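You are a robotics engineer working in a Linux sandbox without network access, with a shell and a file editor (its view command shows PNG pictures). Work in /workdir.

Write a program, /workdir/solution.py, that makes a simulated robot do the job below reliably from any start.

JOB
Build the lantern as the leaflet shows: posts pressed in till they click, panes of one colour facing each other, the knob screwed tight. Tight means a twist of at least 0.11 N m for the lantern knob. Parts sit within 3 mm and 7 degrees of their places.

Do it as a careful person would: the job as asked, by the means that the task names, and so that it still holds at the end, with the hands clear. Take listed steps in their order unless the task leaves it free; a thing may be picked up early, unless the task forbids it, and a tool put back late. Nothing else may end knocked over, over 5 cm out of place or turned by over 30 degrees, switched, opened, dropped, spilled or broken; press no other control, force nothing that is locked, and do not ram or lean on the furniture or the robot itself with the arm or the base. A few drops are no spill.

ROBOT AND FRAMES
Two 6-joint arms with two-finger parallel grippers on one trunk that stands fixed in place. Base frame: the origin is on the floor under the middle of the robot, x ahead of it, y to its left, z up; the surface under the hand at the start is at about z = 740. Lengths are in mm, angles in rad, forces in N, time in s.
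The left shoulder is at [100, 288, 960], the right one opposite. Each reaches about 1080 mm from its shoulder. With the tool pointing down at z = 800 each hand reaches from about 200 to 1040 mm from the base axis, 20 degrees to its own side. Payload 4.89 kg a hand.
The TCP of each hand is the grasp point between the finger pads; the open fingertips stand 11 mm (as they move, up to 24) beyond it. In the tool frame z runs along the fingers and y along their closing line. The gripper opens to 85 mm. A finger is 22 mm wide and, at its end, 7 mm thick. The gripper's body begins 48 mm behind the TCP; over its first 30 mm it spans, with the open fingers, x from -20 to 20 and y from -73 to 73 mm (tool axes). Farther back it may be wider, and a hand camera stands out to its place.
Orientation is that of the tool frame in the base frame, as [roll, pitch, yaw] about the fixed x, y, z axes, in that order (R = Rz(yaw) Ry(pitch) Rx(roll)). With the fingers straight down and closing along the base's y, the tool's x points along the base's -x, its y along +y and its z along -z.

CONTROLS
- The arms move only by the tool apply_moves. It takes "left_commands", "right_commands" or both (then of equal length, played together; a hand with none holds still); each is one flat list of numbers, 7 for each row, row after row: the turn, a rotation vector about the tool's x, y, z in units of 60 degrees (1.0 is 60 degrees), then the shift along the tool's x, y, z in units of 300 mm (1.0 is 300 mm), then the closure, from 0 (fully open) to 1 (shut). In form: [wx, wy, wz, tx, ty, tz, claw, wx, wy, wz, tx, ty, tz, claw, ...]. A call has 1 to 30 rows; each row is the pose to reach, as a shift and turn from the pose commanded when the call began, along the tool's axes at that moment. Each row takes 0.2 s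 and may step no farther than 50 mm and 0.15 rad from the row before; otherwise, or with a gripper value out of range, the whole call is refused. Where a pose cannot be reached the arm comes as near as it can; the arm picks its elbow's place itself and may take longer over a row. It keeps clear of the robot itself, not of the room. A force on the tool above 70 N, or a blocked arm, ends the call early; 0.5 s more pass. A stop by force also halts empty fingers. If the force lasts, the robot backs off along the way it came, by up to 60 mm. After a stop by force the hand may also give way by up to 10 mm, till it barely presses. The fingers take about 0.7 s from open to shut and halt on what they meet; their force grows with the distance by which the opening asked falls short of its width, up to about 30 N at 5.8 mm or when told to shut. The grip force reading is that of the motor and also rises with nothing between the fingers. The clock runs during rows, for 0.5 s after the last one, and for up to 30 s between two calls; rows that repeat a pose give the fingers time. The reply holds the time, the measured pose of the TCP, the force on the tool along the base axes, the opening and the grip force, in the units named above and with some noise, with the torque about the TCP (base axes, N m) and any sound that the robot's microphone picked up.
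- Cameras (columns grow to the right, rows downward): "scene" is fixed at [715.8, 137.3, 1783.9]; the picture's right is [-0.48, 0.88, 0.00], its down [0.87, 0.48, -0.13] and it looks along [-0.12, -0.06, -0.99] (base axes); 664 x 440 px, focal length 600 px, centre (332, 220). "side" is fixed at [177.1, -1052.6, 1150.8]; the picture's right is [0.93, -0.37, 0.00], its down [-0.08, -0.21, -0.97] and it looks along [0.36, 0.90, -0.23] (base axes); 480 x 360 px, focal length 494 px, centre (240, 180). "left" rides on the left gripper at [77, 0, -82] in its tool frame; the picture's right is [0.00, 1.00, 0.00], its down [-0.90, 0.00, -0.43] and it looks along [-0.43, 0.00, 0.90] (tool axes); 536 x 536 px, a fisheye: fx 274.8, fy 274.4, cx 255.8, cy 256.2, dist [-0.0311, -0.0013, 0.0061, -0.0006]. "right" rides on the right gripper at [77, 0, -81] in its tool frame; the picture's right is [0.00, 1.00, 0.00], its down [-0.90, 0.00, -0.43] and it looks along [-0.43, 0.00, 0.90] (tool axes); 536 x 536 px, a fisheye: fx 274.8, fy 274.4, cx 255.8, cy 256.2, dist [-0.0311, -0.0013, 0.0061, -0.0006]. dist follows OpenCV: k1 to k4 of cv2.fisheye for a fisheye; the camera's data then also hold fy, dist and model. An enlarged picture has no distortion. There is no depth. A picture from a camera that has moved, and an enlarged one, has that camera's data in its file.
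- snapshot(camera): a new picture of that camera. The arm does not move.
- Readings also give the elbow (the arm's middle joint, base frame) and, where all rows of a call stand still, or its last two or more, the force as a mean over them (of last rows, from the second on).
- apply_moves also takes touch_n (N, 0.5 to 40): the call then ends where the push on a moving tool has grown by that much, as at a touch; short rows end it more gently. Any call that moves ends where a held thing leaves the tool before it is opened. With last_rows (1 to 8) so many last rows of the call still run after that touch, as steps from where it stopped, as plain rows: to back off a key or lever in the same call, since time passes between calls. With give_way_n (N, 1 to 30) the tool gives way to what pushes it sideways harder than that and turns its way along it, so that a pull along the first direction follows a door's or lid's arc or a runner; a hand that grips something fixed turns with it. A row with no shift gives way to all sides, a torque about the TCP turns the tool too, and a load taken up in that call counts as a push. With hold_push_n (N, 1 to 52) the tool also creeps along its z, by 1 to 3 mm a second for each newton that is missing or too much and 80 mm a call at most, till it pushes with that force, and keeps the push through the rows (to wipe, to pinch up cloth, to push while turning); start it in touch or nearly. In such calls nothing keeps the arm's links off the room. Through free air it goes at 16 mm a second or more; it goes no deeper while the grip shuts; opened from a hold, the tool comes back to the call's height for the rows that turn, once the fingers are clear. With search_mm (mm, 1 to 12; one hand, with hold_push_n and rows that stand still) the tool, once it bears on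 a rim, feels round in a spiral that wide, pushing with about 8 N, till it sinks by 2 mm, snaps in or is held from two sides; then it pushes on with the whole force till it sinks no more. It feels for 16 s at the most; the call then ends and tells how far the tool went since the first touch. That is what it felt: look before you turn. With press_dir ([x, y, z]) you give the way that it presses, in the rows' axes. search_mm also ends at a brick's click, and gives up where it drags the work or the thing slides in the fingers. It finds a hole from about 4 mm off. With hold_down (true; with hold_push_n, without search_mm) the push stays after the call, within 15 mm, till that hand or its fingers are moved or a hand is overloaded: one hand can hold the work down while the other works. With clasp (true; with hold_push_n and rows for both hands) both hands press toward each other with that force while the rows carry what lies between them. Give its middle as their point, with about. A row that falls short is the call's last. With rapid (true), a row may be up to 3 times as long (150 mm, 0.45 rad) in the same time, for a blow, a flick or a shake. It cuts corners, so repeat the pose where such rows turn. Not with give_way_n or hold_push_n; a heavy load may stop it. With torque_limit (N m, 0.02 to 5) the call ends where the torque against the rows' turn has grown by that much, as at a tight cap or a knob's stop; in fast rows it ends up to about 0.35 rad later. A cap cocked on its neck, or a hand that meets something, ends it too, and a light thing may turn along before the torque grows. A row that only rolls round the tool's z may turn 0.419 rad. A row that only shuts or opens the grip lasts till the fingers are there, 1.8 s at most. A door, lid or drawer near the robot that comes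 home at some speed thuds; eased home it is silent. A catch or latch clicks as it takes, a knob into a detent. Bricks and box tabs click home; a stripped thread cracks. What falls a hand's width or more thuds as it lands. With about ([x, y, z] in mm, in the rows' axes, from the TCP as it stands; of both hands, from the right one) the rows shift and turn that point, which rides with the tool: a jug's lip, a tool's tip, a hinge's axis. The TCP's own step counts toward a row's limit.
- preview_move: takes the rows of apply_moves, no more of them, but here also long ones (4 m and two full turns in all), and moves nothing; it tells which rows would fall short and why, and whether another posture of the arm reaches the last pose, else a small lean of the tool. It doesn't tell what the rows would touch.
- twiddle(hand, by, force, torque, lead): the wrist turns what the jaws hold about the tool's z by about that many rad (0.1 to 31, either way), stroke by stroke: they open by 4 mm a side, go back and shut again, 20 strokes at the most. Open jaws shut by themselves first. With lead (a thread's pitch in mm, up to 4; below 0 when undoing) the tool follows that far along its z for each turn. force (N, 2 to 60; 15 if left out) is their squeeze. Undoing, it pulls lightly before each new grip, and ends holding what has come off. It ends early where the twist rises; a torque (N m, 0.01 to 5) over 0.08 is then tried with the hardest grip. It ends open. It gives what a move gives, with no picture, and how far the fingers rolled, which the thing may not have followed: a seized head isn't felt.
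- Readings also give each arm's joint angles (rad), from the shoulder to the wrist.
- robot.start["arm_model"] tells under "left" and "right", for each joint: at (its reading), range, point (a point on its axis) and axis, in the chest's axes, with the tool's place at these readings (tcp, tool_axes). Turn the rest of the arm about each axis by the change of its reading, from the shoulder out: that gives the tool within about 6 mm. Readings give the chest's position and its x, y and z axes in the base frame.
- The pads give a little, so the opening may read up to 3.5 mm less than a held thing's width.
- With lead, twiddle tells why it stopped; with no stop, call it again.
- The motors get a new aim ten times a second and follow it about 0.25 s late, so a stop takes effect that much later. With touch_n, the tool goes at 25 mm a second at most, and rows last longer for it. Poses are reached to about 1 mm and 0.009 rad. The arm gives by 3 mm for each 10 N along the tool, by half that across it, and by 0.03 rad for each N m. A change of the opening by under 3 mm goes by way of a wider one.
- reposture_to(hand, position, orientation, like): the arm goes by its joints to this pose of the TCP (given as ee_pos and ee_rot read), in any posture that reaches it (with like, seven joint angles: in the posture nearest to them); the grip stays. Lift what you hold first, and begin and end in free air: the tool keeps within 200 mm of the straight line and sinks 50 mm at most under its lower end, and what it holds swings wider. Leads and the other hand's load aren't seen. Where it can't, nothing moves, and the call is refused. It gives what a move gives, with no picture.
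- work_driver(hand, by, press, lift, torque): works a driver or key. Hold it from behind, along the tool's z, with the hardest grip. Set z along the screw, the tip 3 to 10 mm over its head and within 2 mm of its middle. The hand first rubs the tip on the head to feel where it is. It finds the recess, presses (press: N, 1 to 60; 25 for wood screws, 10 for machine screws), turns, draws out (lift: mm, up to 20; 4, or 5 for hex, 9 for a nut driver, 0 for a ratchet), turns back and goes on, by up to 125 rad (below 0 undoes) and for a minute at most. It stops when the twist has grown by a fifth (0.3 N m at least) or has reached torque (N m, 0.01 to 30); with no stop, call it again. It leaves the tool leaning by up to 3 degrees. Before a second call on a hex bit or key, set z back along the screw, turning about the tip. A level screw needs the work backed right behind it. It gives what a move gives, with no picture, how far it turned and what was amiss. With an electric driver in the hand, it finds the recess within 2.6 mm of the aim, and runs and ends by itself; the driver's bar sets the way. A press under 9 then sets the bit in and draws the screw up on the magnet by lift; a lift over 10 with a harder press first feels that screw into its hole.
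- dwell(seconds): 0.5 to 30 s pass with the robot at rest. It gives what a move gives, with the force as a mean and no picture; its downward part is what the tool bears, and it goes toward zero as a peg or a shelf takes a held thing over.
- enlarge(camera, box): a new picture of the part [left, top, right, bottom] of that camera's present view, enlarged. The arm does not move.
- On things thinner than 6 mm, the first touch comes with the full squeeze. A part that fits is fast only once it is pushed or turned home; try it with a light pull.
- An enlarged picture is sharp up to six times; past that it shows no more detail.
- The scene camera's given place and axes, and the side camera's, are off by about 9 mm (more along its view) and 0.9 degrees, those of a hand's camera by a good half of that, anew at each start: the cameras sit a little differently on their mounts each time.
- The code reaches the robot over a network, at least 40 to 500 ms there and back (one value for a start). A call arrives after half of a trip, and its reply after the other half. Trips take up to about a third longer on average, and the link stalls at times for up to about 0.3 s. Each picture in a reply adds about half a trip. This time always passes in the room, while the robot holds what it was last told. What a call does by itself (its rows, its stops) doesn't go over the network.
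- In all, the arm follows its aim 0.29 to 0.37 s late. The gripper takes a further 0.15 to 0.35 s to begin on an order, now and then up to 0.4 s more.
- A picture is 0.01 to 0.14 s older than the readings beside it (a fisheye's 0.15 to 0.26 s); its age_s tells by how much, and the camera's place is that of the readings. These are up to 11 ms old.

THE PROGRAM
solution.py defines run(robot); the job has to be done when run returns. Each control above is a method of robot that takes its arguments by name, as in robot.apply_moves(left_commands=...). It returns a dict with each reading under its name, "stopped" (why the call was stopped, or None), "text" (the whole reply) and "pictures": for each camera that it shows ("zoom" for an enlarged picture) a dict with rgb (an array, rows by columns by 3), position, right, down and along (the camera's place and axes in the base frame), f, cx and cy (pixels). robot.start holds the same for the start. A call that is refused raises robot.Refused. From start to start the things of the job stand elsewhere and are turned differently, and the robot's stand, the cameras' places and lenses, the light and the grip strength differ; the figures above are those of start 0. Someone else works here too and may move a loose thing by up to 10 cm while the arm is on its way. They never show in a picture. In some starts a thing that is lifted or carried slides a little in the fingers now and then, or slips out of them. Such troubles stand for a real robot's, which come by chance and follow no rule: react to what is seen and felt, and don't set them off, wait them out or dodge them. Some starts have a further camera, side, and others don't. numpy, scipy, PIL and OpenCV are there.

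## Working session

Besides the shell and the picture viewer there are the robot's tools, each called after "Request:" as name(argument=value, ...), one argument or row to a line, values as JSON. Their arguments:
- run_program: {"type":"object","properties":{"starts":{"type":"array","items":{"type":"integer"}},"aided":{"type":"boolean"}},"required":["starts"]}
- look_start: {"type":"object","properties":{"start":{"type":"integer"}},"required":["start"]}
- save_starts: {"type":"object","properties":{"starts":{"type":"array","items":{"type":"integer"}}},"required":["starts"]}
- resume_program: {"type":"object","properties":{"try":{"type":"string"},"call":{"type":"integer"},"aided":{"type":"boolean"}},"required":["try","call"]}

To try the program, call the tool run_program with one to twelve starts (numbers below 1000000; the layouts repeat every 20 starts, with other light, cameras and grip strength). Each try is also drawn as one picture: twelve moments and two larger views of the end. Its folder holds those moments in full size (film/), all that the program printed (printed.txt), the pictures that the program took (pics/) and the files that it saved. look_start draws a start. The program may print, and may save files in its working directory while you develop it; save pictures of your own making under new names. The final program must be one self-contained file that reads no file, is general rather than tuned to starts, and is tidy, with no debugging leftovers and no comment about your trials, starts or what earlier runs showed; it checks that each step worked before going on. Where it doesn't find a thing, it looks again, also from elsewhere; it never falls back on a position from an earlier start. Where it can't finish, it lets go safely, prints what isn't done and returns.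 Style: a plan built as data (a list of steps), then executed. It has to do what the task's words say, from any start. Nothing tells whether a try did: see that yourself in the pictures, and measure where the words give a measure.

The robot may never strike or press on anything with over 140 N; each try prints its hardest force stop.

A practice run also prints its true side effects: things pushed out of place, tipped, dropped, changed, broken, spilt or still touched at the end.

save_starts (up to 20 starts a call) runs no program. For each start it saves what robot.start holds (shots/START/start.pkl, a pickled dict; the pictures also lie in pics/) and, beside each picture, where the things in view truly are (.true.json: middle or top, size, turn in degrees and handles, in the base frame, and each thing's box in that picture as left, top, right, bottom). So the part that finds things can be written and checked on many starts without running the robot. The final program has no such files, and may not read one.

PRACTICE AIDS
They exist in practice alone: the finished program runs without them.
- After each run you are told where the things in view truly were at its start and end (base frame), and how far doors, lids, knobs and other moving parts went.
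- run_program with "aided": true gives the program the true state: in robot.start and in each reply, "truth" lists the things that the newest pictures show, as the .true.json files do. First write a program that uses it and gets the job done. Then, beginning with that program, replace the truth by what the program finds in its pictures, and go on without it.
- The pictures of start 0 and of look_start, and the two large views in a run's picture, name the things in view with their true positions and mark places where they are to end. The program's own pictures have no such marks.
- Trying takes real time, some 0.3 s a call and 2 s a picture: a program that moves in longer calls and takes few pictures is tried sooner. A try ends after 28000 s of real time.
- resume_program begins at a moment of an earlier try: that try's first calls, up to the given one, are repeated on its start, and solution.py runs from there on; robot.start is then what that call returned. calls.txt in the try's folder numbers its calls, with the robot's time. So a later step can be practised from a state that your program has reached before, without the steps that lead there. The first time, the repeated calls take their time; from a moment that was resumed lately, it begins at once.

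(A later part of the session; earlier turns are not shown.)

Request:
run_program(
  starts=[84,85,86,87,88,89,90,91,92,93,94,95],
)

```text
start 84: the program ran to its end; ended at 777 s after 365 calls; force stops 0; side effects: none; picture: runs/031_start84/film.png
truly, at the start (base frame, mm): lantern base middle [690.0, -14.0, 755.0], turned 24.0 degrees; candle dish middle [462.0, 166.0, 748.0], turned -145.0 degrees; beeswax candle middle [445.0, -170.0, 769.0], turned 143.0 degrees; orange pane middle [566.0, 220.0, 794.0], turned -53.0 degrees; orange pane middle [640.0, 276.0, 794.0], turned -53.0 degrees; green pane middle [603.0, 248.0, 794.0], turned -53.0 degrees; green pane middle [677.0, 303.0, 794.0], turned -53.0 degrees; lantern frame middle [719.0, -234.0, 746.0], turned 85.0 degrees; lantern hood middle [561.0, -196.0, 769.0], turned 53.0 degrees; lantern post middle [549.0, 125.0, 806.0], turned -90.0 degrees; lantern post middle [595.0, 125.0, 806.0], turned -90.0 degrees; lantern post middle [641.0, 125.0, 806.0], turned -90.0 degrees; lantern post middle [687.0, 125.0, 806.0], turned -90.0 degrees; lantern knob middle [466.0, 50.0, 754.0], turned -153.0 degrees; pane holder middle [621.0, 262.0, 752.0], turned 37.0 degrees; post holder middle [618.0, 125.0, 748.0], turned 0.0 degrees
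truly, at the end (base frame, mm): lantern base middle [690.0, -14.0, 755.0], turned 25.0 degrees; candle dish middle [690.0, -14.0, 774.0], turned -140.0 degrees; beeswax candle middle [691.0, -15.0, 799.0], turned 148.0 degrees; orange pane middle [733.0, 6.0, 815.0], turned -65.0 degrees; orange pane middle [647.0, -35.0, 815.0], turned -66.0 degrees; green pane middle [710.0, -59.0, 815.0], turned 25.0 degrees; green pane middle [669.0, 29.0, 815.0], turned 25.0 degrees; lantern frame middle [690.0, -14.0, 873.0], turned 114.0 degrees; lantern hood middle [690.0, -14.0, 900.0], turned 23.0 degrees; lantern post middle [754.0, -38.0, 816.0], turned -65.0 degrees; lantern post middle [714.0, 49.0, 816.0], turned -65.0 degrees; lantern post middle [667.0, -78.0, 816.0], turned -65.0 degrees; lantern post middle [626.0, 9.0, 816.0], turned -155.0 degrees; lantern knob middle [690.0, -14.0, 933.0], turned -149.0 degrees; carousel vane middle [488.0, -423.0, 763.0], turned 90.0 degrees; carousel vane middle [536.0, -423.0, 763.0], turned 90.0 degrees
The lantern is built.

start 85: the program ran to its end; ended at 887 s after 348 calls; force stops 0; side effects: none; picture: runs/031_start85/film.png
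truly, at the start (base frame, mm): lantern base middle [627.0, 36.0, 755.0], turned 56.0 degrees; candle dish middle [385.0, 124.0, 748.0], turned -89.0 degrees; beeswax candle middle [407.0, -282.0, 769.0], turned -101.0 degrees; orange pane middle [383.0, 317.0, 794.0], turned -90.0 degrees; orange pane middle [475.0, 318.0, 794.0], turned -90.0 degrees; green pane middle [429.0, 318.0, 794.0], turned -90.0 degrees; green pane middle [521.0, 318.0, 794.0], turned -90.0 degrees; lantern frame middle [632.0, -232.0, 746.0], turned 87.0 degrees; lantern hood middle [476.0, -128.0, 769.0], turned -121.0 degrees; lantern post middle [551.0, 201.0, 806.0], turned -97.0 degrees; lantern post middle [597.0, 195.0, 806.0], turned -97.0 degrees; lantern post middle [643.0, 190.0, 806.0], turned -97.0 degrees; lantern post middle [688.0, 184.0, 806.0], turned -97.0 degrees; lantern knob middle [575.0, -99.0, 754.0], turned -33.0 degrees; pane holder middle [452.0, 318.0, 752.0], turned 0.0 degrees; lantern leaflet middle [876.0, -28.0, 873.0], turned -90.0 degrees
truly, at the end (base frame, mm): lantern base middle [627.0, 34.0, 755.0], turned 54.0 degrees; candle dish middle [626.0, 34.0, 774.0], turned -105.0 degrees; beeswax candle middle [627.0, 34.0, 799.0], turned -47.0 degrees; orange pane middle [588.0, 62.0, 815.0], turned 54.0 degrees; orange pane middle [666.0, 6.0, 815.0], turned 55.0 degrees; green pane middle [599.0, -5.0, 815.0], turned -36.0 degrees; green pane middle [654.0, 73.0, 815.0], turned -36.0 degrees; lantern frame middle [626.0, 34.0, 873.0], turned 144.0 degrees; lantern hood middle [626.0, 34.0, 900.0], turned -127.0 degrees; lantern post middle [638.0, -33.0, 816.0], turned -126.0 degrees; lantern post middle [694.0, 45.0, 816.0], turned -126.0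 degrees; lantern post middle [560.0, 23.0, 816.0], turned -125.0 degrees; lantern post middle [616.0, 101.0, 816.0], turned -126.0 degrees; lantern knob middle [626.0, 34.0, 933.0], turned -50.0 degrees; carousel vane middle [486.0, -373.0, 763.0], turned 90.0 degrees; carousel vane middle [438.0, -373.0, 763.0], turned 90.0 degrees
The lantern is built.

start 86: the program ran to its end; ended at 742 s after 365 calls; force stops 0; side effects: none; picture: runs/031_start86/film.png
truly, at the start (base frame, mm): lantern base middle [654.0, -55.0, 755.0], turned -177.0 degrees; candle dish middle [595.0, -212.0, 748.0], turned -81.0 degrees; beeswax candle middle [380.0, 206.0, 769.0], turned -133.0 degrees; orange pane middle [515.0, 229.0, 794.0], turned -87.0 degrees; orange pane middle [607.0, 234.0, 794.0], turned -87.0 degrees; green pane middle [561.0, 232.0, 794.0], turned -87.0 degrees; green pane middle [652.0, 237.0, 794.0], turned -87.0 degrees; lantern frame middle [496.0, -28.0, 746.0], turned -172.0 degrees; lantern hood middle [455.0, -202.0, 769.0], turned 118.0 degrees; lantern post middle [403.0, 108.0, 806.0], turned -80.0 degrees; lantern post middle [448.0, 116.0, 806.0], turned -80.0 degrees; lantern post middle [494.0, 123.0, 806.0], turned -80.0 degrees; lantern post middle [539.0, 131.0, 806.0], turned -80.0 degrees; lantern knob middle [341.0, -281.0, 754.0], turned -68.0 degrees; lantern leaflet middle [861.0, -133.0, 873.0], turned -90.0 degrees; pane holder middle [584.0, 233.0, 752.0], turned 3.0 degrees
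truly, at the end (base frame, mm): lantern base middle [654.0, -55.0, 755.0], turned -178.0 degrees; candle dish middle [654.0, -55.0, 774.0], turned -79.0 degrees; beeswax candle middle [653.0, -55.0, 799.0], turned -150.0 degrees; orange pane middle [606.0, -56.0, 815.0], turned -88.0 degrees; orange pane middle [701.0, -54.0, 815.0], turned -88.0 degrees; green pane middle [655.0, -103.0, 815.0], turned 2.0 degrees; green pane middle [651.0, -7.0, 815.0], turned 2.0 degrees; lantern frame middle [653.0, -54.0, 873.0], turned -178.0 degrees; lantern hood middle [653.0, -54.0, 900.0], turned 91.0 degrees; lantern post middle [703.0, -101.0, 816.0], turned -88.0 degrees; lantern post middle [700.0, -5.0, 816.0], turned -88.0 degrees; lantern post middle [607.0, -105.0, 816.0], turned -88.0 degrees; lantern post middle [604.0, -9.0, 816.0], turned -178.0 degrees; lantern knob middle [653.0, -54.0, 933.0], turned -87.0 degrees; carousel vane middle [486.0, -423.0, 763.0], turned 90.0 degrees; carousel vane middle [438.0, -423.0, 763.0], turned 90.0 degrees
The lantern is built.

start 87: the program ran to its end; ended at 879 s after 544 calls; force stops 0; side effects: lantern knob on the floor; picture: runs/031_start87/film.png
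truly, at the start (base frame, mm): lantern base middle [339.0, 250.0, 755.0], turned 96.0 degrees; candle dish middle [530.0, -56.0, 748.0], turned 59.0 degrees; beeswax candle middle [374.0, -62.0, 769.0], turned -47.0 degrees; orange pane middle [476.0, 218.0, 794.0], turned -80.0 degrees; orange pane middle [566.0, 235.0, 794.0], turned -80.0 degrees; green pane middle [521.0, 227.0, 794.0], turned -80.0 degrees; green pane middle [611.0, 243.0, 794.0], turned -80.0 degrees; lantern frame middle [617.0, -223.0, 746.0], turned 166.0 degrees; lantern hood middle [367.0, -174.0, 769.0], turned -61.0 degrees; lantern post middle [505.0, 70.0, 806.0], turned -74.0 degrees; lantern post middle [549.0, 83.0, 806.0], turned -74.0 degrees; lantern post middle [593.0, 96.0, 806.0], turned -74.0 degrees; lantern post middle [637.0, 109.0, 806.0], turned -74.0 degrees; lantern knob middle [477.0, -248.0, 754.0], turned 29.0 degrees; post holder middle [571.0, 90.0, 748.0], turned 16.0 degrees; lantern leaflet middle [831.0, -8.0, 873.0], turned -89.0 degrees
truly, at the end (base frame, mm): lantern base middle [337.0, 250.0, 755.0], turned 97.0 degrees; candle dish middle [336.0, 250.0, 774.0], turned 86.0 degrees; beeswax candle middle [336.0, 250.0, 799.0], turned 19.0 degrees; orange pane middle [289.0, 244.0, 815.0], turned -83.0 degrees; orange pane middle [384.0, 255.0, 815.0], turned -83.0 degrees; green pane middle [343.0, 202.0, 815.0], turned 7.0 degrees; green pane middle [330.0, 298.0, 815.0], turned 6.0 degrees; lantern frame middle [337.0, 250.0, 873.0], turned -173.0 degrees; lantern hood middle [336.0, 250.0, 900.0], turned 7.0 degrees; lantern post middle [390.0, 208.0, 816.0], turned -83.0 degrees; lantern post middle [379.0, 303.0, 816.0], turned -83.0 degrees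; lantern post middle [294.0, 197.0, 816.0], turned -83.0 degrees; lantern post middle [283.0, 292.0, 816.0], turned -83.0 degrees; lantern knob middle [260.0, 93.0, 12.0], turned -22.0 degrees; carousel vane middle [484.0, -423.0, 763.0], turned 90.0 degrees; carousel vane middle [436.0, -423.0, 763.0], turned 90.0 degrees
screw the knob tight: the knob slipped out of the fingers
screw the knob tight: the knob slipped out of the fingers
screw the knob tight: the knob is not in sight
screw the knob tight: the knob is not in sight
Not done: screw the knob tight

start 88: the program ran to its end; ended at 798 s after 370 calls; force stops 0; side effects: none; picture: runs/031_start88/film.png
truly, at the start (base frame, mm): lantern base middle [633.0, 23.0, 755.0], turned 103.0 degrees; candle dish middle [590.0, -157.0, 748.0], turned 99.0 degrees; beeswax candle middle [767.0, 122.0, 769.0], turned 135.0 degrees; orange pane middle [527.0, 274.0, 794.0], turned -85.0 degrees; orange pane middle [619.0, 282.0, 794.0], turned -85.0 degrees; green pane middle [573.0, 278.0, 794.0], turned -85.0 degrees; green pane middle [665.0, 286.0, 794.0], turned -85.0 degrees; lantern frame middle [730.0, -187.0, 746.0], turned 147.0 degrees; lantern hood middle [487.0, -43.0, 769.0], turned -12.0 degrees; lantern post middle [556.0, 175.0, 806.0], turned -99.0 degrees; lantern post middle [601.0, 168.0, 806.0], turned -99.0 degrees; lantern post middle [647.0, 161.0, 806.0], turned -99.0 degrees; lantern post middle [692.0, 154.0, 806.0], turned -99.0 degrees; lantern knob middle [467.0, -247.0, 754.0], turned 10.0 degrees; pane holder middle [596.0, 280.0, 752.0], turned 5.0 degrees; post holder middle [624.0, 165.0, 748.0], turned -9.0 degrees
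truly, at the end (base frame, mm): lantern base middle [632.0, 25.0, 755.0], turned 102.0 degrees; candle dish middle [632.0, 24.0, 774.0], turned 111.0 degrees; beeswax candle middle [632.0, 25.0, 799.0], turned 128.0 degrees; orange pane middle [586.0, 15.0, 815.0], turned -77.0 degrees; orange pane middle [679.0, 35.0, 815.0], turned -78.0 degrees; green pane middle [642.0, -22.0, 815.0], turned 13.0 degrees; green pane middle [623.0, 71.0, 815.0], turned 12.0 degrees; lantern frame middle [632.0, 25.0, 873.0], turned -168.0 degrees; lantern hood middle [631.0, 26.0, 900.0], turned 12.0 degrees; lantern post middle [690.0, -12.0, 816.0], turned -78.0 degrees; lantern post middle [669.0, 82.0, 816.0], turned -168.0 degrees; lantern post middle [596.0, -32.0, 816.0], turned -78.0 degrees; lantern post middle [575.0, 61.0, 816.0], turned 13.0 degrees; lantern knob middle [631.0, 26.0, 933.0], turned 24.0 degrees; carousel vane middle [538.0, -373.0, 763.0], turned 90.0 degrees; carousel vane middle [586.0, -373.0, 763.0], turned 90.0 degrees
The lantern is built.

start 89: the program ran to its end; ended at 830 s after 355 calls; force stops 0; side effects: none; picture: runs/031_start89/film.png
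truly, at the start (base frame, mm): lantern base middle [511.0, 41.0, 755.0], turned -81.0 degrees; candle dish middle [693.0, 220.0, 748.0], turned 28.0 degrees; beeswax candle middle [454.0, -193.0, 769.0], turned 118.0 degrees; orange pane middle [421.0, 316.0, 794.0], turned -86.0 degrees; orange pane middle [513.0, 322.0, 794.0], turned -86.0 degrees; green pane middle [467.0, 319.0, 794.0], turned -86.0 degrees; green pane middle [559.0, 325.0, 794.0], turned -86.0 degrees; lantern frame middle [603.0, -191.0, 746.0], turned 119.0 degrees; lantern hood middle [665.0, 109.0, 769.0], turned -75.0 degrees; lantern post middle [373.0, 157.0, 806.0], turned -88.0 degrees; lantern post middle [419.0, 158.0, 806.0], turned -88.0 degrees; lantern post middle [465.0, 159.0, 806.0], turned -88.0 degrees; lantern post middle [511.0, 161.0, 806.0], turned -88.0 degrees; lantern knob middle [682.0, 13.0, 754.0], turned -74.0 degrees; pane holder middle [490.0, 321.0, 752.0], turned 4.0 degrees; post holder middle [442.0, 159.0, 748.0], turned 2.0 degrees
truly, at the end (base frame, mm): lantern base middle [509.0, 43.0, 755.0], turned -82.0 degrees; candle dish middle [508.0, 43.0, 774.0], turned -3.0 degrees; beeswax candle middle [508.0, 44.0, 799.0], turned 107.0 degrees; orange pane middle [557.0, 50.0, 815.0], turned -82.0 degrees; orange pane middle [462.0, 36.0, 815.0], turned -82.0 degrees; green pane middle [515.0, -4.0, 815.0], turned 8.0 degrees; green pane middle [501.0, 91.0, 815.0], turned 8.0 degrees; lantern frame middle [509.0, 42.0, 873.0], turned 98.0 degrees; lantern hood middle [510.0, 42.0, 900.0], turned 7.0 degrees; lantern post middle [563.0, 2.0, 816.0], turned -82.0 degrees; lantern post middle [550.0, 97.0, 816.0], turned -172.0 degrees; lantern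 post middle [468.0, -11.0, 816.0], turned -82.0 degrees; lantern post middle [454.0, 84.0, 816.0], turned 8.0 degrees; lantern knob middle [510.0, 42.0, 933.0], turned -27.0 degrees; carousel vane middle [486.0, -373.0, 763.0], turned 90.0 degrees; carousel vane middle [438.0, -373.0, 763.0], turned 90.0 degrees
The lantern is built.

start 90: the program ran to its end; ended at 764 s after 336 calls; force stops 0; side effects: none; picture: runs/031_start90/film.png
truly, at the start (base frame, mm): lantern base middle [571.0, -90.0, 755.0], turned -83.0 degrees; candle dish middle [407.0, -37.0, 748.0], turned 64.0 degrees; beeswax candle middle [418.0, -141.0, 769.0], turned -94.0 degrees; orange pane middle [537.0, 231.0, 794.0], turned -102.0 degrees; orange pane middle [627.0, 212.0, 794.0], turned -102.0 degrees; green pane middle [582.0, 222.0, 794.0], turned -102.0 degrees; green pane middle [672.0, 203.0, 794.0], turned -102.0 degrees; lantern frame middle [692.0, -301.0, 746.0], turned 88.0 degrees; lantern hood middle [525.0, -295.0, 769.0], turned -97.0 degrees; lantern post middle [543.0, 97.0, 806.0], turned -90.0 degrees; lantern post middle [589.0, 96.0, 806.0], turned -90.0 degrees; lantern post middle [635.0, 96.0, 806.0], turned -90.0 degrees; lantern post middle [681.0, 96.0, 806.0], turned -90.0 degrees; lantern knob middle [766.0, -11.0, 754.0], turned -146.0 degrees; pane holder middle [605.0, 217.0, 752.0], turned -12.0 degrees; post holder middle [612.0, 96.0, 748.0], turned 0.0 degrees
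truly, at the end (base frame, mm): lantern base middle [571.0, -90.0, 755.0], turned -83.0 degrees; candle dish middle [570.0, -91.0, 774.0], turned 51.0 degrees; beeswax candle middle [570.0, -90.0, 799.0], turned -107.0 degrees; orange pane middle [523.0, -97.0, 815.0], turned 97.0 degrees; orange pane middle [619.0, -84.0, 815.0], turned 97.0 degrees; green pane middle [576.0, -138.0, 815.0], turned -173.0 degrees; green pane middle [564.0, -43.0, 815.0], turned -173.0 degrees; lantern frame middle [571.0, -90.0, 873.0], turned 96.0 degrees; lantern hood middle [571.0, -90.0, 900.0], turned -85.0 degrees; lantern post middle [624.0, -132.0, 816.0], turned -83.0 degrees; lantern post middle [613.0, -37.0, 816.0], turned -83.0 degrees; lantern post middle [529.0, -144.0, 816.0], turned -83.0 degrees; lantern post middle [517.0, -49.0, 816.0], turned -83.0 degrees; lantern knob middle [571.0, -90.0, 933.0], turned -161.0 degrees; carousel vane middle [488.0, -473.0, 763.0], turned 90.0 degrees; carousel vane middle [536.0, -473.0, 763.0], turned 90.0 degrees
The lantern is built.

start 91: the program ran to its end; ended at 734 s after 344 calls; force stops 0; side effects: none; picture: runs/031_start91/film.png
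truly, at the start (base frame, mm): lantern base middle [653.0, 43.0, 755.0], turned 1.0 degrees; candle dish middle [534.0, -1.0, 748.0], turned -27.0 degrees; beeswax candle middle [411.0, -257.0, 769.0], turned 57.0 degrees; orange pane middle [606.0, 281.0, 794.0], turned -67.0 degrees; orange pane middle [690.0, 318.0, 794.0], turned -67.0 degrees; green pane middle [648.0, 300.0, 794.0], turned -67.0 degrees; green pane middle [733.0, 336.0, 794.0], turned -67.0 degrees; lantern frame middle [695.0, -189.0, 746.0], turned -175.0 degrees; lantern hood middle [457.0, 138.0, 769.0], turned -36.0 degrees; lantern post middle [563.0, 176.0, 806.0], turned -90.0 degrees; lantern post middle [609.0, 175.0, 806.0], turned -90.0 degrees; lantern post middle [655.0, 175.0, 806.0], turned -90.0 degrees; lantern post middle [701.0, 175.0, 806.0], turned -90.0 degrees; lantern knob middle [397.0, -82.0, 754.0], turned 140.0 degrees; pane holder middle [669.0, 309.0, 752.0], turned 23.0 degrees; post holder middle [632.0, 175.0, 748.0], turned 0.0 degrees
truly, at the end (base frame, mm): lantern base middle [652.0, 43.0, 755.0], turned 1.0 degrees; candle dish middle [653.0, 42.0, 774.0], turned -6.0 degrees; beeswax candle middle [653.0, 42.0, 799.0], turned 38.0 degrees; orange pane middle [700.0, 43.0, 815.0], turned -88.0 degrees; orange pane middle [605.0, 41.0, 815.0], turned -89.0 degrees; green pane middle [653.0, -6.0, 815.0], turned 1.0 degrees; green pane middle [651.0, 90.0, 815.0], turned 1.0 degrees; lantern frame middle [652.0, 43.0, 873.0], turned -179.0 degrees; lantern hood middle [652.0, 43.0, 900.0], turned 0.0 degrees; lantern post middle [701.0, -4.0, 816.0], turned -88.0 degrees; lantern post middle [699.0, 92.0, 816.0], turned -89.0 degrees; lantern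 post middle [605.0, -6.0, 816.0], turned -89.0 degrees; lantern post middle [603.0, 90.0, 816.0], turned -89.0 degrees; lantern knob middle [652.0, 43.0, 933.0], turned 166.0 degrees; carousel vane middle [488.0, -373.0, 763.0], turned 90.0 degrees; carousel vane middle [536.0, -373.0, 763.0], turned 90.0 degrees
screw the knob tight: the knob is not between the fingers
The lantern is built.

start 92: the program ran to its end; ended at 895 s after 362 calls; force stops 0; side effects: none; picture: runs/031_start92/film.png
truly, at the start (base frame, mm): lantern base middle [478.0, -74.0, 755.0], turned 80.0 degrees; candle dish middle [316.0, 42.0, 748.0], turned 24.0 degrees; beeswax candle middle [597.0, -116.0, 769.0], turned 81.0 degrees; orange pane middle [468.0, 238.0, 794.0], turned -109.0 degrees; orange pane middle [555.0, 208.0, 794.0], turned -109.0 degrees; green pane middle [511.0, 223.0, 794.0], turned -109.0 degrees; green pane middle [598.0, 194.0, 794.0], turned -109.0 degrees; lantern frame middle [526.0, -272.0, 746.0], turned 36.0 degrees; lantern hood middle [358.0, -353.0, 769.0], turned 168.0 degrees; lantern post middle [518.0, 59.0, 806.0], turned -94.0 degrees; lantern post middle [564.0, 55.0, 806.0], turned -94.0 degrees; lantern post middle [610.0, 52.0, 806.0], turned -94.0 degrees; lantern post middle [656.0, 48.0, 806.0], turned -94.0 degrees; lantern knob middle [340.0, -58.0, 754.0], turned -156.0 degrees; pane holder middle [533.0, 216.0, 752.0], turned -19.0 degrees; lantern leaflet middle [800.0, -128.0, 873.0], turned -88.0 degrees
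truly, at the end (base frame, mm): lantern base middle [478.0, -74.0, 755.0], turned 80.0 degrees; candle dish middle [478.0, -74.0, 774.0], turned -6.0 degrees; beeswax candle middle [478.0, -74.0, 799.0], turned 51.0 degrees; orange pane middle [525.0, -83.0, 815.0], turned 80.0 degrees; orange pane middle [431.0, -65.0, 815.0], turned 80.0 degrees; green pane middle [469.0, -122.0, 815.0], turned 170.0 degrees; green pane middle [486.0, -27.0, 815.0], turned 170.0 degrees; lantern frame middle [478.0, -74.0, 873.0], turned -10.0 degrees; lantern hood middle [478.0, -74.0, 900.0], turned 169.0 degrees; lantern post middle [517.0, -130.0, 816.0], turned -100.0 degrees; lantern post middle [534.0, -35.0, 816.0], turned -100.0 degrees; lantern post middle [422.0, -113.0, 816.0], turned -100.0 degrees; lantern post middle [439.0, -19.0, 816.0], turned -99.0 degrees; lantern knob middle [478.0, -74.0, 933.0], turned 176.0 degrees; carousel vane middle [484.0, -473.0, 763.0], turned 90.0 degrees; carousel vane middle [436.0, -473.0, 763.0], turned 90.0 degrees
The lantern is built.

start 93: the program ran to its end; ended at 723 s after 377 calls; force stops 0; side effects: none; picture: runs/031_start93/film.png
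truly, at the start (base frame, mm): lantern base middle [732.0, -1.0, 755.0], turned -162.0 degrees; candle dish middle [504.0, -141.0, 748.0], turned 0.0 degrees; beeswax candle middle [737.0, -332.0, 769.0], turned 91.0 degrees; orange pane middle [562.0, 231.0, 794.0], turned -64.0 degrees; orange pane middle [645.0, 270.0, 794.0], turned -64.0 degrees; green pane middle [603.0, 251.0, 794.0], turned -64.0 degrees; green pane middle [686.0, 290.0, 794.0], turned -64.0 degrees; lantern frame middle [660.0, -222.0, 746.0], turned -97.0 degrees; lantern hood middle [555.0, 0.0, 769.0], turned -76.0 degrees; lantern post middle [590.0, 130.0, 806.0], turned -91.0 degrees; lantern post middle [636.0, 129.0, 806.0], turned -91.0 degrees; lantern post middle [682.0, 128.0, 806.0], turned -91.0 degrees; lantern post middle [728.0, 127.0, 806.0], turned -91.0 degrees; lantern knob middle [539.0, -214.0, 754.0], turned -119.0 degrees; pane holder middle [624.0, 261.0, 752.0], turned 26.0 degrees; post holder middle [659.0, 129.0, 748.0], turned -1.0 degrees
truly, at the end (base frame, mm): lantern base middle [731.0, -1.0, 755.0], turned -163.0 degrees; candle dish middle [731.0, 0.0, 774.0], turned -4.0 degrees; beeswax candle middle [731.0, -1.0, 799.0], turned 149.0 degrees; orange pane middle [776.0, 14.0, 815.0], turned -73.0 degrees; orange pane middle [685.0, -14.0, 815.0], turned -72.0 degrees; green pane middle [745.0, -46.0, 815.0], turned 17.0 degrees; green pane middle [716.0, 45.0, 815.0], turned 17.0 degrees; lantern frame middle [731.0, -1.0, 873.0], turned -73.0 degrees; lantern hood middle [731.0, -1.0, 900.0], turned -74.0 degrees; lantern post middle [791.0, -32.0, 816.0], turned -73.0 degrees; lantern post middle [762.0, 60.0, 816.0], turned -73.0 degrees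; lantern post middle [699.0, -61.0, 816.0], turned -73.0 degrees; lantern post middle [671.0, 31.0, 816.0], turned -162.0 degrees; lantern knob middle [731.0, -1.0, 933.0], turned -104.0 degrees; carousel vane middle [538.0, -423.0, 763.0], turned 90.0 degrees; carousel vane middle [586.0, -423.0, 763.0], turned 90.0 degrees
screw the knob tight: the knob is not between the fingers
The lantern is built.

start 94: the program ran to its end; ended at 694 s after 354 calls; force stops 0; side effects: none; picture: runs/031_start94/film.png
truly, at the start (base frame, mm): lantern base middle [612.0, -79.0, 755.0], turned -8.0 degrees; candle dish middle [392.0, -69.0, 748.0], turned -39.0 degrees; beeswax candle middle [370.0, -202.0, 769.0], turned -125.0 degrees; orange pane middle [340.0, 186.0, 794.0], turned -78.0 degrees; orange pane middle [430.0, 205.0, 794.0], turned -78.0 degrees; green pane middle [385.0, 196.0, 794.0], turned -78.0 degrees; green pane middle [475.0, 215.0, 794.0], turned -78.0 degrees; lantern frame middle [608.0, -304.0, 746.0], turned 12.0 degrees; lantern hood middle [413.0, -366.0, 769.0], turned 97.0 degrees; lantern post middle [517.0, 43.0, 806.0], turned -84.0 degrees; lantern post middle [563.0, 48.0, 806.0], turned -84.0 degrees; lantern post middle [608.0, 53.0, 806.0], turned -84.0 degrees; lantern post middle [654.0, 58.0, 806.0], turned -84.0 degrees; lantern knob middle [453.0, -182.0, 754.0], turned -120.0 degrees; post holder middle [586.0, 51.0, 748.0], turned 6.0 degrees; lantern leaflet middle [823.0, -61.0, 873.0], turned -89.0 degrees
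truly, at the end (base frame, mm): lantern base middle [613.0, -80.0, 755.0], turned -9.0 degrees; candle dish middle [613.0, -81.0, 774.0], turned -67.0 degrees; beeswax candle middle [613.0, -81.0, 799.0], turned -154.0 degrees; orange pane middle [566.0, -74.0, 815.0], turned -99.0 degrees; orange pane middle [660.0, -88.0, 815.0], turned -98.0 degrees; green pane middle [606.0, -127.0, 815.0], turned 171.0 degrees; green pane middle [621.0, -33.0, 815.0], turned -9.0 degrees; lantern frame middle [613.0, -80.0, 873.0], turned -9.0 degrees; lantern hood middle [613.0, -80.0, 900.0], turned 80.0 degrees; lantern post middle [653.0, -135.0, 816.0], turned -99.0 degrees; lantern post middle [668.0, -40.0, 816.0], turned -99.0 degrees; lantern post middle [558.0, -121.0, 816.0], turned -99.0 degrees; lantern post middle [573.0, -26.0, 816.0], turned -98.0 degrees; lantern knob middle [613.0, -80.0, 933.0], turned -144.0 degrees; carousel vane middle [484.0, -473.0, 763.0], turned 90.0 degrees; carousel vane middle [436.0, -473.0, 763.0], turned 90.0 degrees
The lantern is built.

start 95: the program ran to its end; ended at 881 s after 360 calls; force stops 0; side effects: none; picture: runs/031_start95/film.png
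truly, at the start (base frame, mm): lantern base middle [709.0, 23.0, 755.0], turned -91.0 degrees; candle dish middle [521.0, 77.0, 748.0], turned -17.0 degrees; beeswax candle middle [469.0, -58.0, 769.0], turned 63.0 degrees; orange pane middle [507.0, 313.0, 794.0], turned -83.0 degrees; orange pane middle [599.0, 324.0, 794.0], turned -83.0 degrees; green pane middle [553.0, 318.0, 794.0], turned -83.0 degrees; green pane middle [645.0, 329.0, 794.0], turned -83.0 degrees; lantern frame middle [764.0, -204.0, 746.0], turned -83.0 degrees; lantern hood middle [555.0, -20.0, 769.0], turned 179.0 degrees; lantern post middle [589.0, 162.0, 806.0], turned -73.0 degrees; lantern post middle [633.0, 175.0, 806.0], turned -73.0 degrees; lantern post middle [677.0, 189.0, 806.0], turned -73.0 degrees; lantern post middle [721.0, 203.0, 806.0], turned -73.0 degrees; lantern knob middle [595.0, -284.0, 754.0], turned 167.0 degrees; pane holder middle [576.0, 321.0, 752.0], turned 7.0 degrees; post holder middle [655.0, 182.0, 748.0], turned 17.0 degrees
truly, at the end (base frame, mm): lantern base middle [709.0, 23.0, 755.0], turned -92.0 degrees; candle dish middle [708.0, 23.0, 774.0], turned -101.0 degrees; beeswax candle middle [708.0, 22.0, 799.0], turned 41.0 degrees; orange pane middle [661.0, 24.0, 815.0], turned -92.0 degrees; orange pane middle [757.0, 21.0, 815.0], turned -92.0 degrees; green pane middle [707.0, -26.0, 815.0], turned -2.0 degrees; green pane middle [710.0, 71.0, 815.0], turned -2.0 degrees; lantern frame middle [709.0, 23.0, 873.0], turned -93.0 degrees; lantern hood middle [709.0, 23.0, 900.0], turned 176.0 degrees; lantern post middle [755.0, -27.0, 816.0], turned -92.0 degrees; lantern post middle [758.0, 69.0, 816.0], turned -92.0 degrees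; lantern post middle [660.0, -24.0, 816.0], turned -92.0 degrees; lantern post middle [662.0, 72.0, 816.0], turned -91.0 degrees; lantern knob middle [709.0, 23.0, 933.0], turned 120.0 degrees; carousel vane middle [538.0, -373.0, 763.0], turned 90.0 degrees; carousel vane middle [586.0, -373.0, 763.0], turned 90.0 degrees
lay the frame on the posts: the frame slipped out of the fingers
The lantern is built.
```

```bash
cd /workdir; ls runs | tail -15; wc -l src/*.py; cat w/mk.sh; cat w/lg.sh
```

```text
030_start15
030_start2
030_start5
031_start84
031_start85
031_start86
031_start87
031_start88
031_start89
031_start90
031_start91
031_start92
031_start93
031_start94
031_start95
  131 src/a_geometry.py
  218 src/b_models.py
  214 src/c_vision.py
  171 src/d_hand.py
  493 src/e_builder.py
  256 src/f_rescue.py
   55 src/g_plan.py
 1538 total
#!/bin/bash
cd /workdir; cat src/[a-g]_*.py > w/final.py
if [ "$1" = final ]; then cp w/final.py solution.py; else cat w/final.py $1 w/devtail.py > solution.py; fi
python3 -c "import solution" && wc -l w/final.py
#!/bin/bash
# usage: lg.sh RUN FROM-PATTERN NLINES
sed -n "/^$2/,\$p" runs/$1/log.txt | grep -v -E "^     [a-z]|^  (lantern|confirm|took)" | sed 's/  */ /g' | cut -c1-${4:-230} | head -$3
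```

```bash
cd /workdir; grep -c leant runs/031*/log.txt; grep -H twist runs/031*/log.txt | cut -c1-200 | tail -40
```

```text
runs/031_start84/log.txt:0
runs/031_start85/log.txt:0
runs/031_start86/log.txt:0
runs/031_start87/log.txt:0
runs/031_start88/log.txt:0
runs/031_start89/log.txt:0
runs/031_start90/log.txt:0
runs/031_start91/log.txt:0
runs/031_start92/log.txt:0
runs/031_start93/log.txt:0
runs/031_start94/log.txt:0
runs/031_start95/log.txt:0
runs/031_start85/log.txt:      twist 0.108 wrist 0.87 [628.   34.4 955.9] F [-0.2, -0.1, 5.9] w 26.8 
runs/031_start85/log.txt:      twist 0.142 wrist 0.75 [628.   34.4 955.9] F [-1.2, 0.2, 6.2] w 26.8 
runs/031_start85/log.txt:      twist 0.162 wrist 0.69 [627.9  34.4 955.7] F [-0.6, -0.3, 6.6] w 26.8 
runs/031_start86/log.txt:      #326 twiddle [652.6, -54.2, 958.1] [3.138, -0.009, -1.949] T [0.02, -0.01, -0.03] w 40.3 0.017 ['fingers rolled: 0.017', 'strokes: 2', 'stopped: the twist at the wrist r
runs/031_start86/log.txt:      twist 0.120 wrist 0.97 [652.8 -54.2 958.2] F [0.5, -0.8, 5.8] w 27.0 
runs/031_start86/log.txt:      twist 0.122 wrist 0.87 [653.1 -53.9 958.1] F [-0.3, 0.5, 7.0] w 27.0 
runs/031_start86/log.txt:      twist 0.154 wrist 0.78 [652.8 -54.1 958.1] F [0.4, -1.8, 6.5] w 27.0 
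runs/031_start86/log.txt:      twist 0.168 wrist 0.73 [652.8 -54.2 958.1] F [2.1, 1.7, 5.8] w 27.0 
runs/031_start88/log.txt:      #331 twiddle [630.6, 26.5, 963.1] [3.131, 0.009, 2.028] T [0.0, 0.0, 0.0] w 40.3 18.361 ['fingers rolled: 18.361', 'strokes: 8', 'stopped: the twist at the wrist rose to
runs/031_start88/log.txt:      twist 0.112 wrist 0.97 [630.3  26.  963. ] F [2.9, -0.8, 6.2] w 26.6 
runs/031_start88/log.txt:      twist 0.156 wrist 0.86 [630.8  26.7 962.4] F [4.2, -1.1, 5.9] w 26.6 
runs/031_start88/log.txt:      twist 0.138 wrist 0.81 [630.9  26.4 962.3] F [3.3, 0.2, 5.4] w 26.6 
runs/031_start88/log.txt:      twist 0.178 wrist 0.74 [630.9  26.8 962.4] F [2.7, -0.2, 4.5] w 26.6 
runs/031_start89/log.txt:      #323 twiddle [508.9, 41.7, 956.1] [3.133, -0.019, 1.757] T [-0.01, -0.02, -0.01] w 39.4 18.448 ['fingers rolled: 18.448', 'strokes: 8', 'stopped: the twist at the wrist 
runs/031_start89/log.txt:      twist 0.138 wrist 0.96 [509.   41.6 956.2] F [-0.8, 1.0, 6.3] w 27.0 
runs/031_start89/log.txt:      twist 0.134 wrist 0.89 [509.4  41.7 956.1] F [-1.6, -0.5, 8.1] w 27.0 
runs/031_start89/log.txt:      twist 0.184 wrist 0.82 [509.2  41.8 955.8] F [-1.6, 1.0, 6.5] w 27.0 
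runs/031_start90/log.txt:      #304 twiddle [570.2, -89.6, 957.0] [3.14, 0.0, 1.865] T [-0.02, -0.01, -0.03] w 39.5 18.466 ['fingers rolled: 18.466', 'strokes: 8', 'stopped: the twist at the wrist ros
runs/031_start90/log.txt:      twist 0.124 wrist 0.96 [570.7 -89.2 957.2] F [-0.5, -0.2, 6.8] w 26.9 
runs/031_start90/log.txt:      twist 0.136 wrist 0.87 [570.8 -89.1 957.2] F [-0.7, -0.8, 6.8] w 26.9 
runs/031_start90/log.txt:      twist 0.208 wrist 0.80 [570.5 -89.4 957.2] F [-1.0, 0.0, 6.9] w 26.9 
runs/031_start91/log.txt:      #312 twiddle [652.6, 43.4, 953.5] [3.133, 0.0, 1.544] T [0.01, -0.02, 0.02] w 40.5 18.431 ['fingers rolled: 18.431', 'strokes: 8', 'stopped: the twist at the wrist rose 
runs/031_start91/log.txt:      twist 0.048 wrist 0.96 [652.8  43.4 952.5] F [-0.9, -1.1, 3.9] w 27.0 
runs/031_start91/log.txt:      twist 0.136 wrist 0.81 [652.9  43.6 952.4] F [2.3, -1.7, 4.0] w 26.6 
runs/031_start91/log.txt:      twist 0.166 wrist 0.73 [652.7  43.7 952.4] F [2.7, -3.4, 3.2] w 26.6 
runs/031_start92/log.txt:      #330 twiddle [477.6, -73.3, 955.9] [-3.136, -0.003, -2.044] T [-0.01, 0.03, -0.04] w 40.5 0.14 ['fingers rolled: 0.14', 'strokes: 2', 'stopped: the twist at the wrist ro
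runs/031_start92/log.txt:      twist 0.122 wrist 0.96 [477.8 -73.1 955.8] F [-0.3, 0.0, 6.4] w 26.5 
runs/031_start92/log.txt:      twist 0.150 wrist 0.87 [478.  -73.3 955.7] F [-1.3, -0.6, 7.4] w 26.5 
runs/031_start92/log.txt:      twist 0.172 wrist 0.82 [478.1 -73.3 955.7] F [-2.5, -1.6, 7.6] w 26.5 
runs/031_start93/log.txt:      #345 twiddle [730.4, -0.4, 955.5] [3.14, 0.009, 1.976] T [0.0, -0.02, 0.02] w 39.7 18.413 ['fingers rolled: 18.413', 'strokes: 8', 'stopped: the twist at the wrist rose 
runs/031_start93/log.txt:      twist 0.038 wrist 0.96 [730.3  -0.5 955. ] F [-0.2, -0.2, 5.1] w 26.8 
runs/031_start93/log.txt:      twist 0.146 wrist 0.81 [730.3  -0.6 954.5] F [0.1, 0.5, 3.2] w 26.2 
runs/031_start93/log.txt:      twist 0.180 wrist 0.76 [730.4  -0.6 954.4] F [-0.9, 0.2, 3.8] w 26.2 
runs/031_start94/log.txt:      #329 twiddle [612.7, -78.9, 959.2] [-3.142, 0.005, -2.14] T [-0.03, -0.02, 0.02] w 40.5 0.175 ['fingers rolled: 0.175', 'strokes: 2', 'stopped: the twist at the wrist ro
runs/031_start94/log.txt:      twist 0.116 wrist 0.96 [613.  -78.8 959.3] F [-0.5, 0.3, 6.3] w 26.4 
runs/031_start94/log.txt:      twist 0.166 wrist 0.86 [612.8 -78.8 959.3] F [1.3, -1.3, 5.8] w 26.4 
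runs/031_start95/log.txt:      #328 twiddle [708.5, 22.6, 959.1] [-3.14, -0.012, -1.882] T [0.0, 0.0, 0.0] w 40.4 0.017 ['fingers rolled: 0.017', 'strokes: 2', 'stopped: the twist at the wrist rose to
runs/031_start95/log.txt:      twist 0.084 wrist 0.96 [708.7  22.6 959.1] F [-0.4, 0.2, 5.6] w 26.9 
runs/031_start95/log.txt:      twist 0.128 wrist 0.82 [708.8  22.8 958.9] F [0.1, -0.8, 5.7] w 26.9 
runs/031_start95/log.txt:      twist 0.182 wrist 0.74 [708.8  22.3 958.9] F [-0.6, 0.9, 6.0] w 26.9 
```

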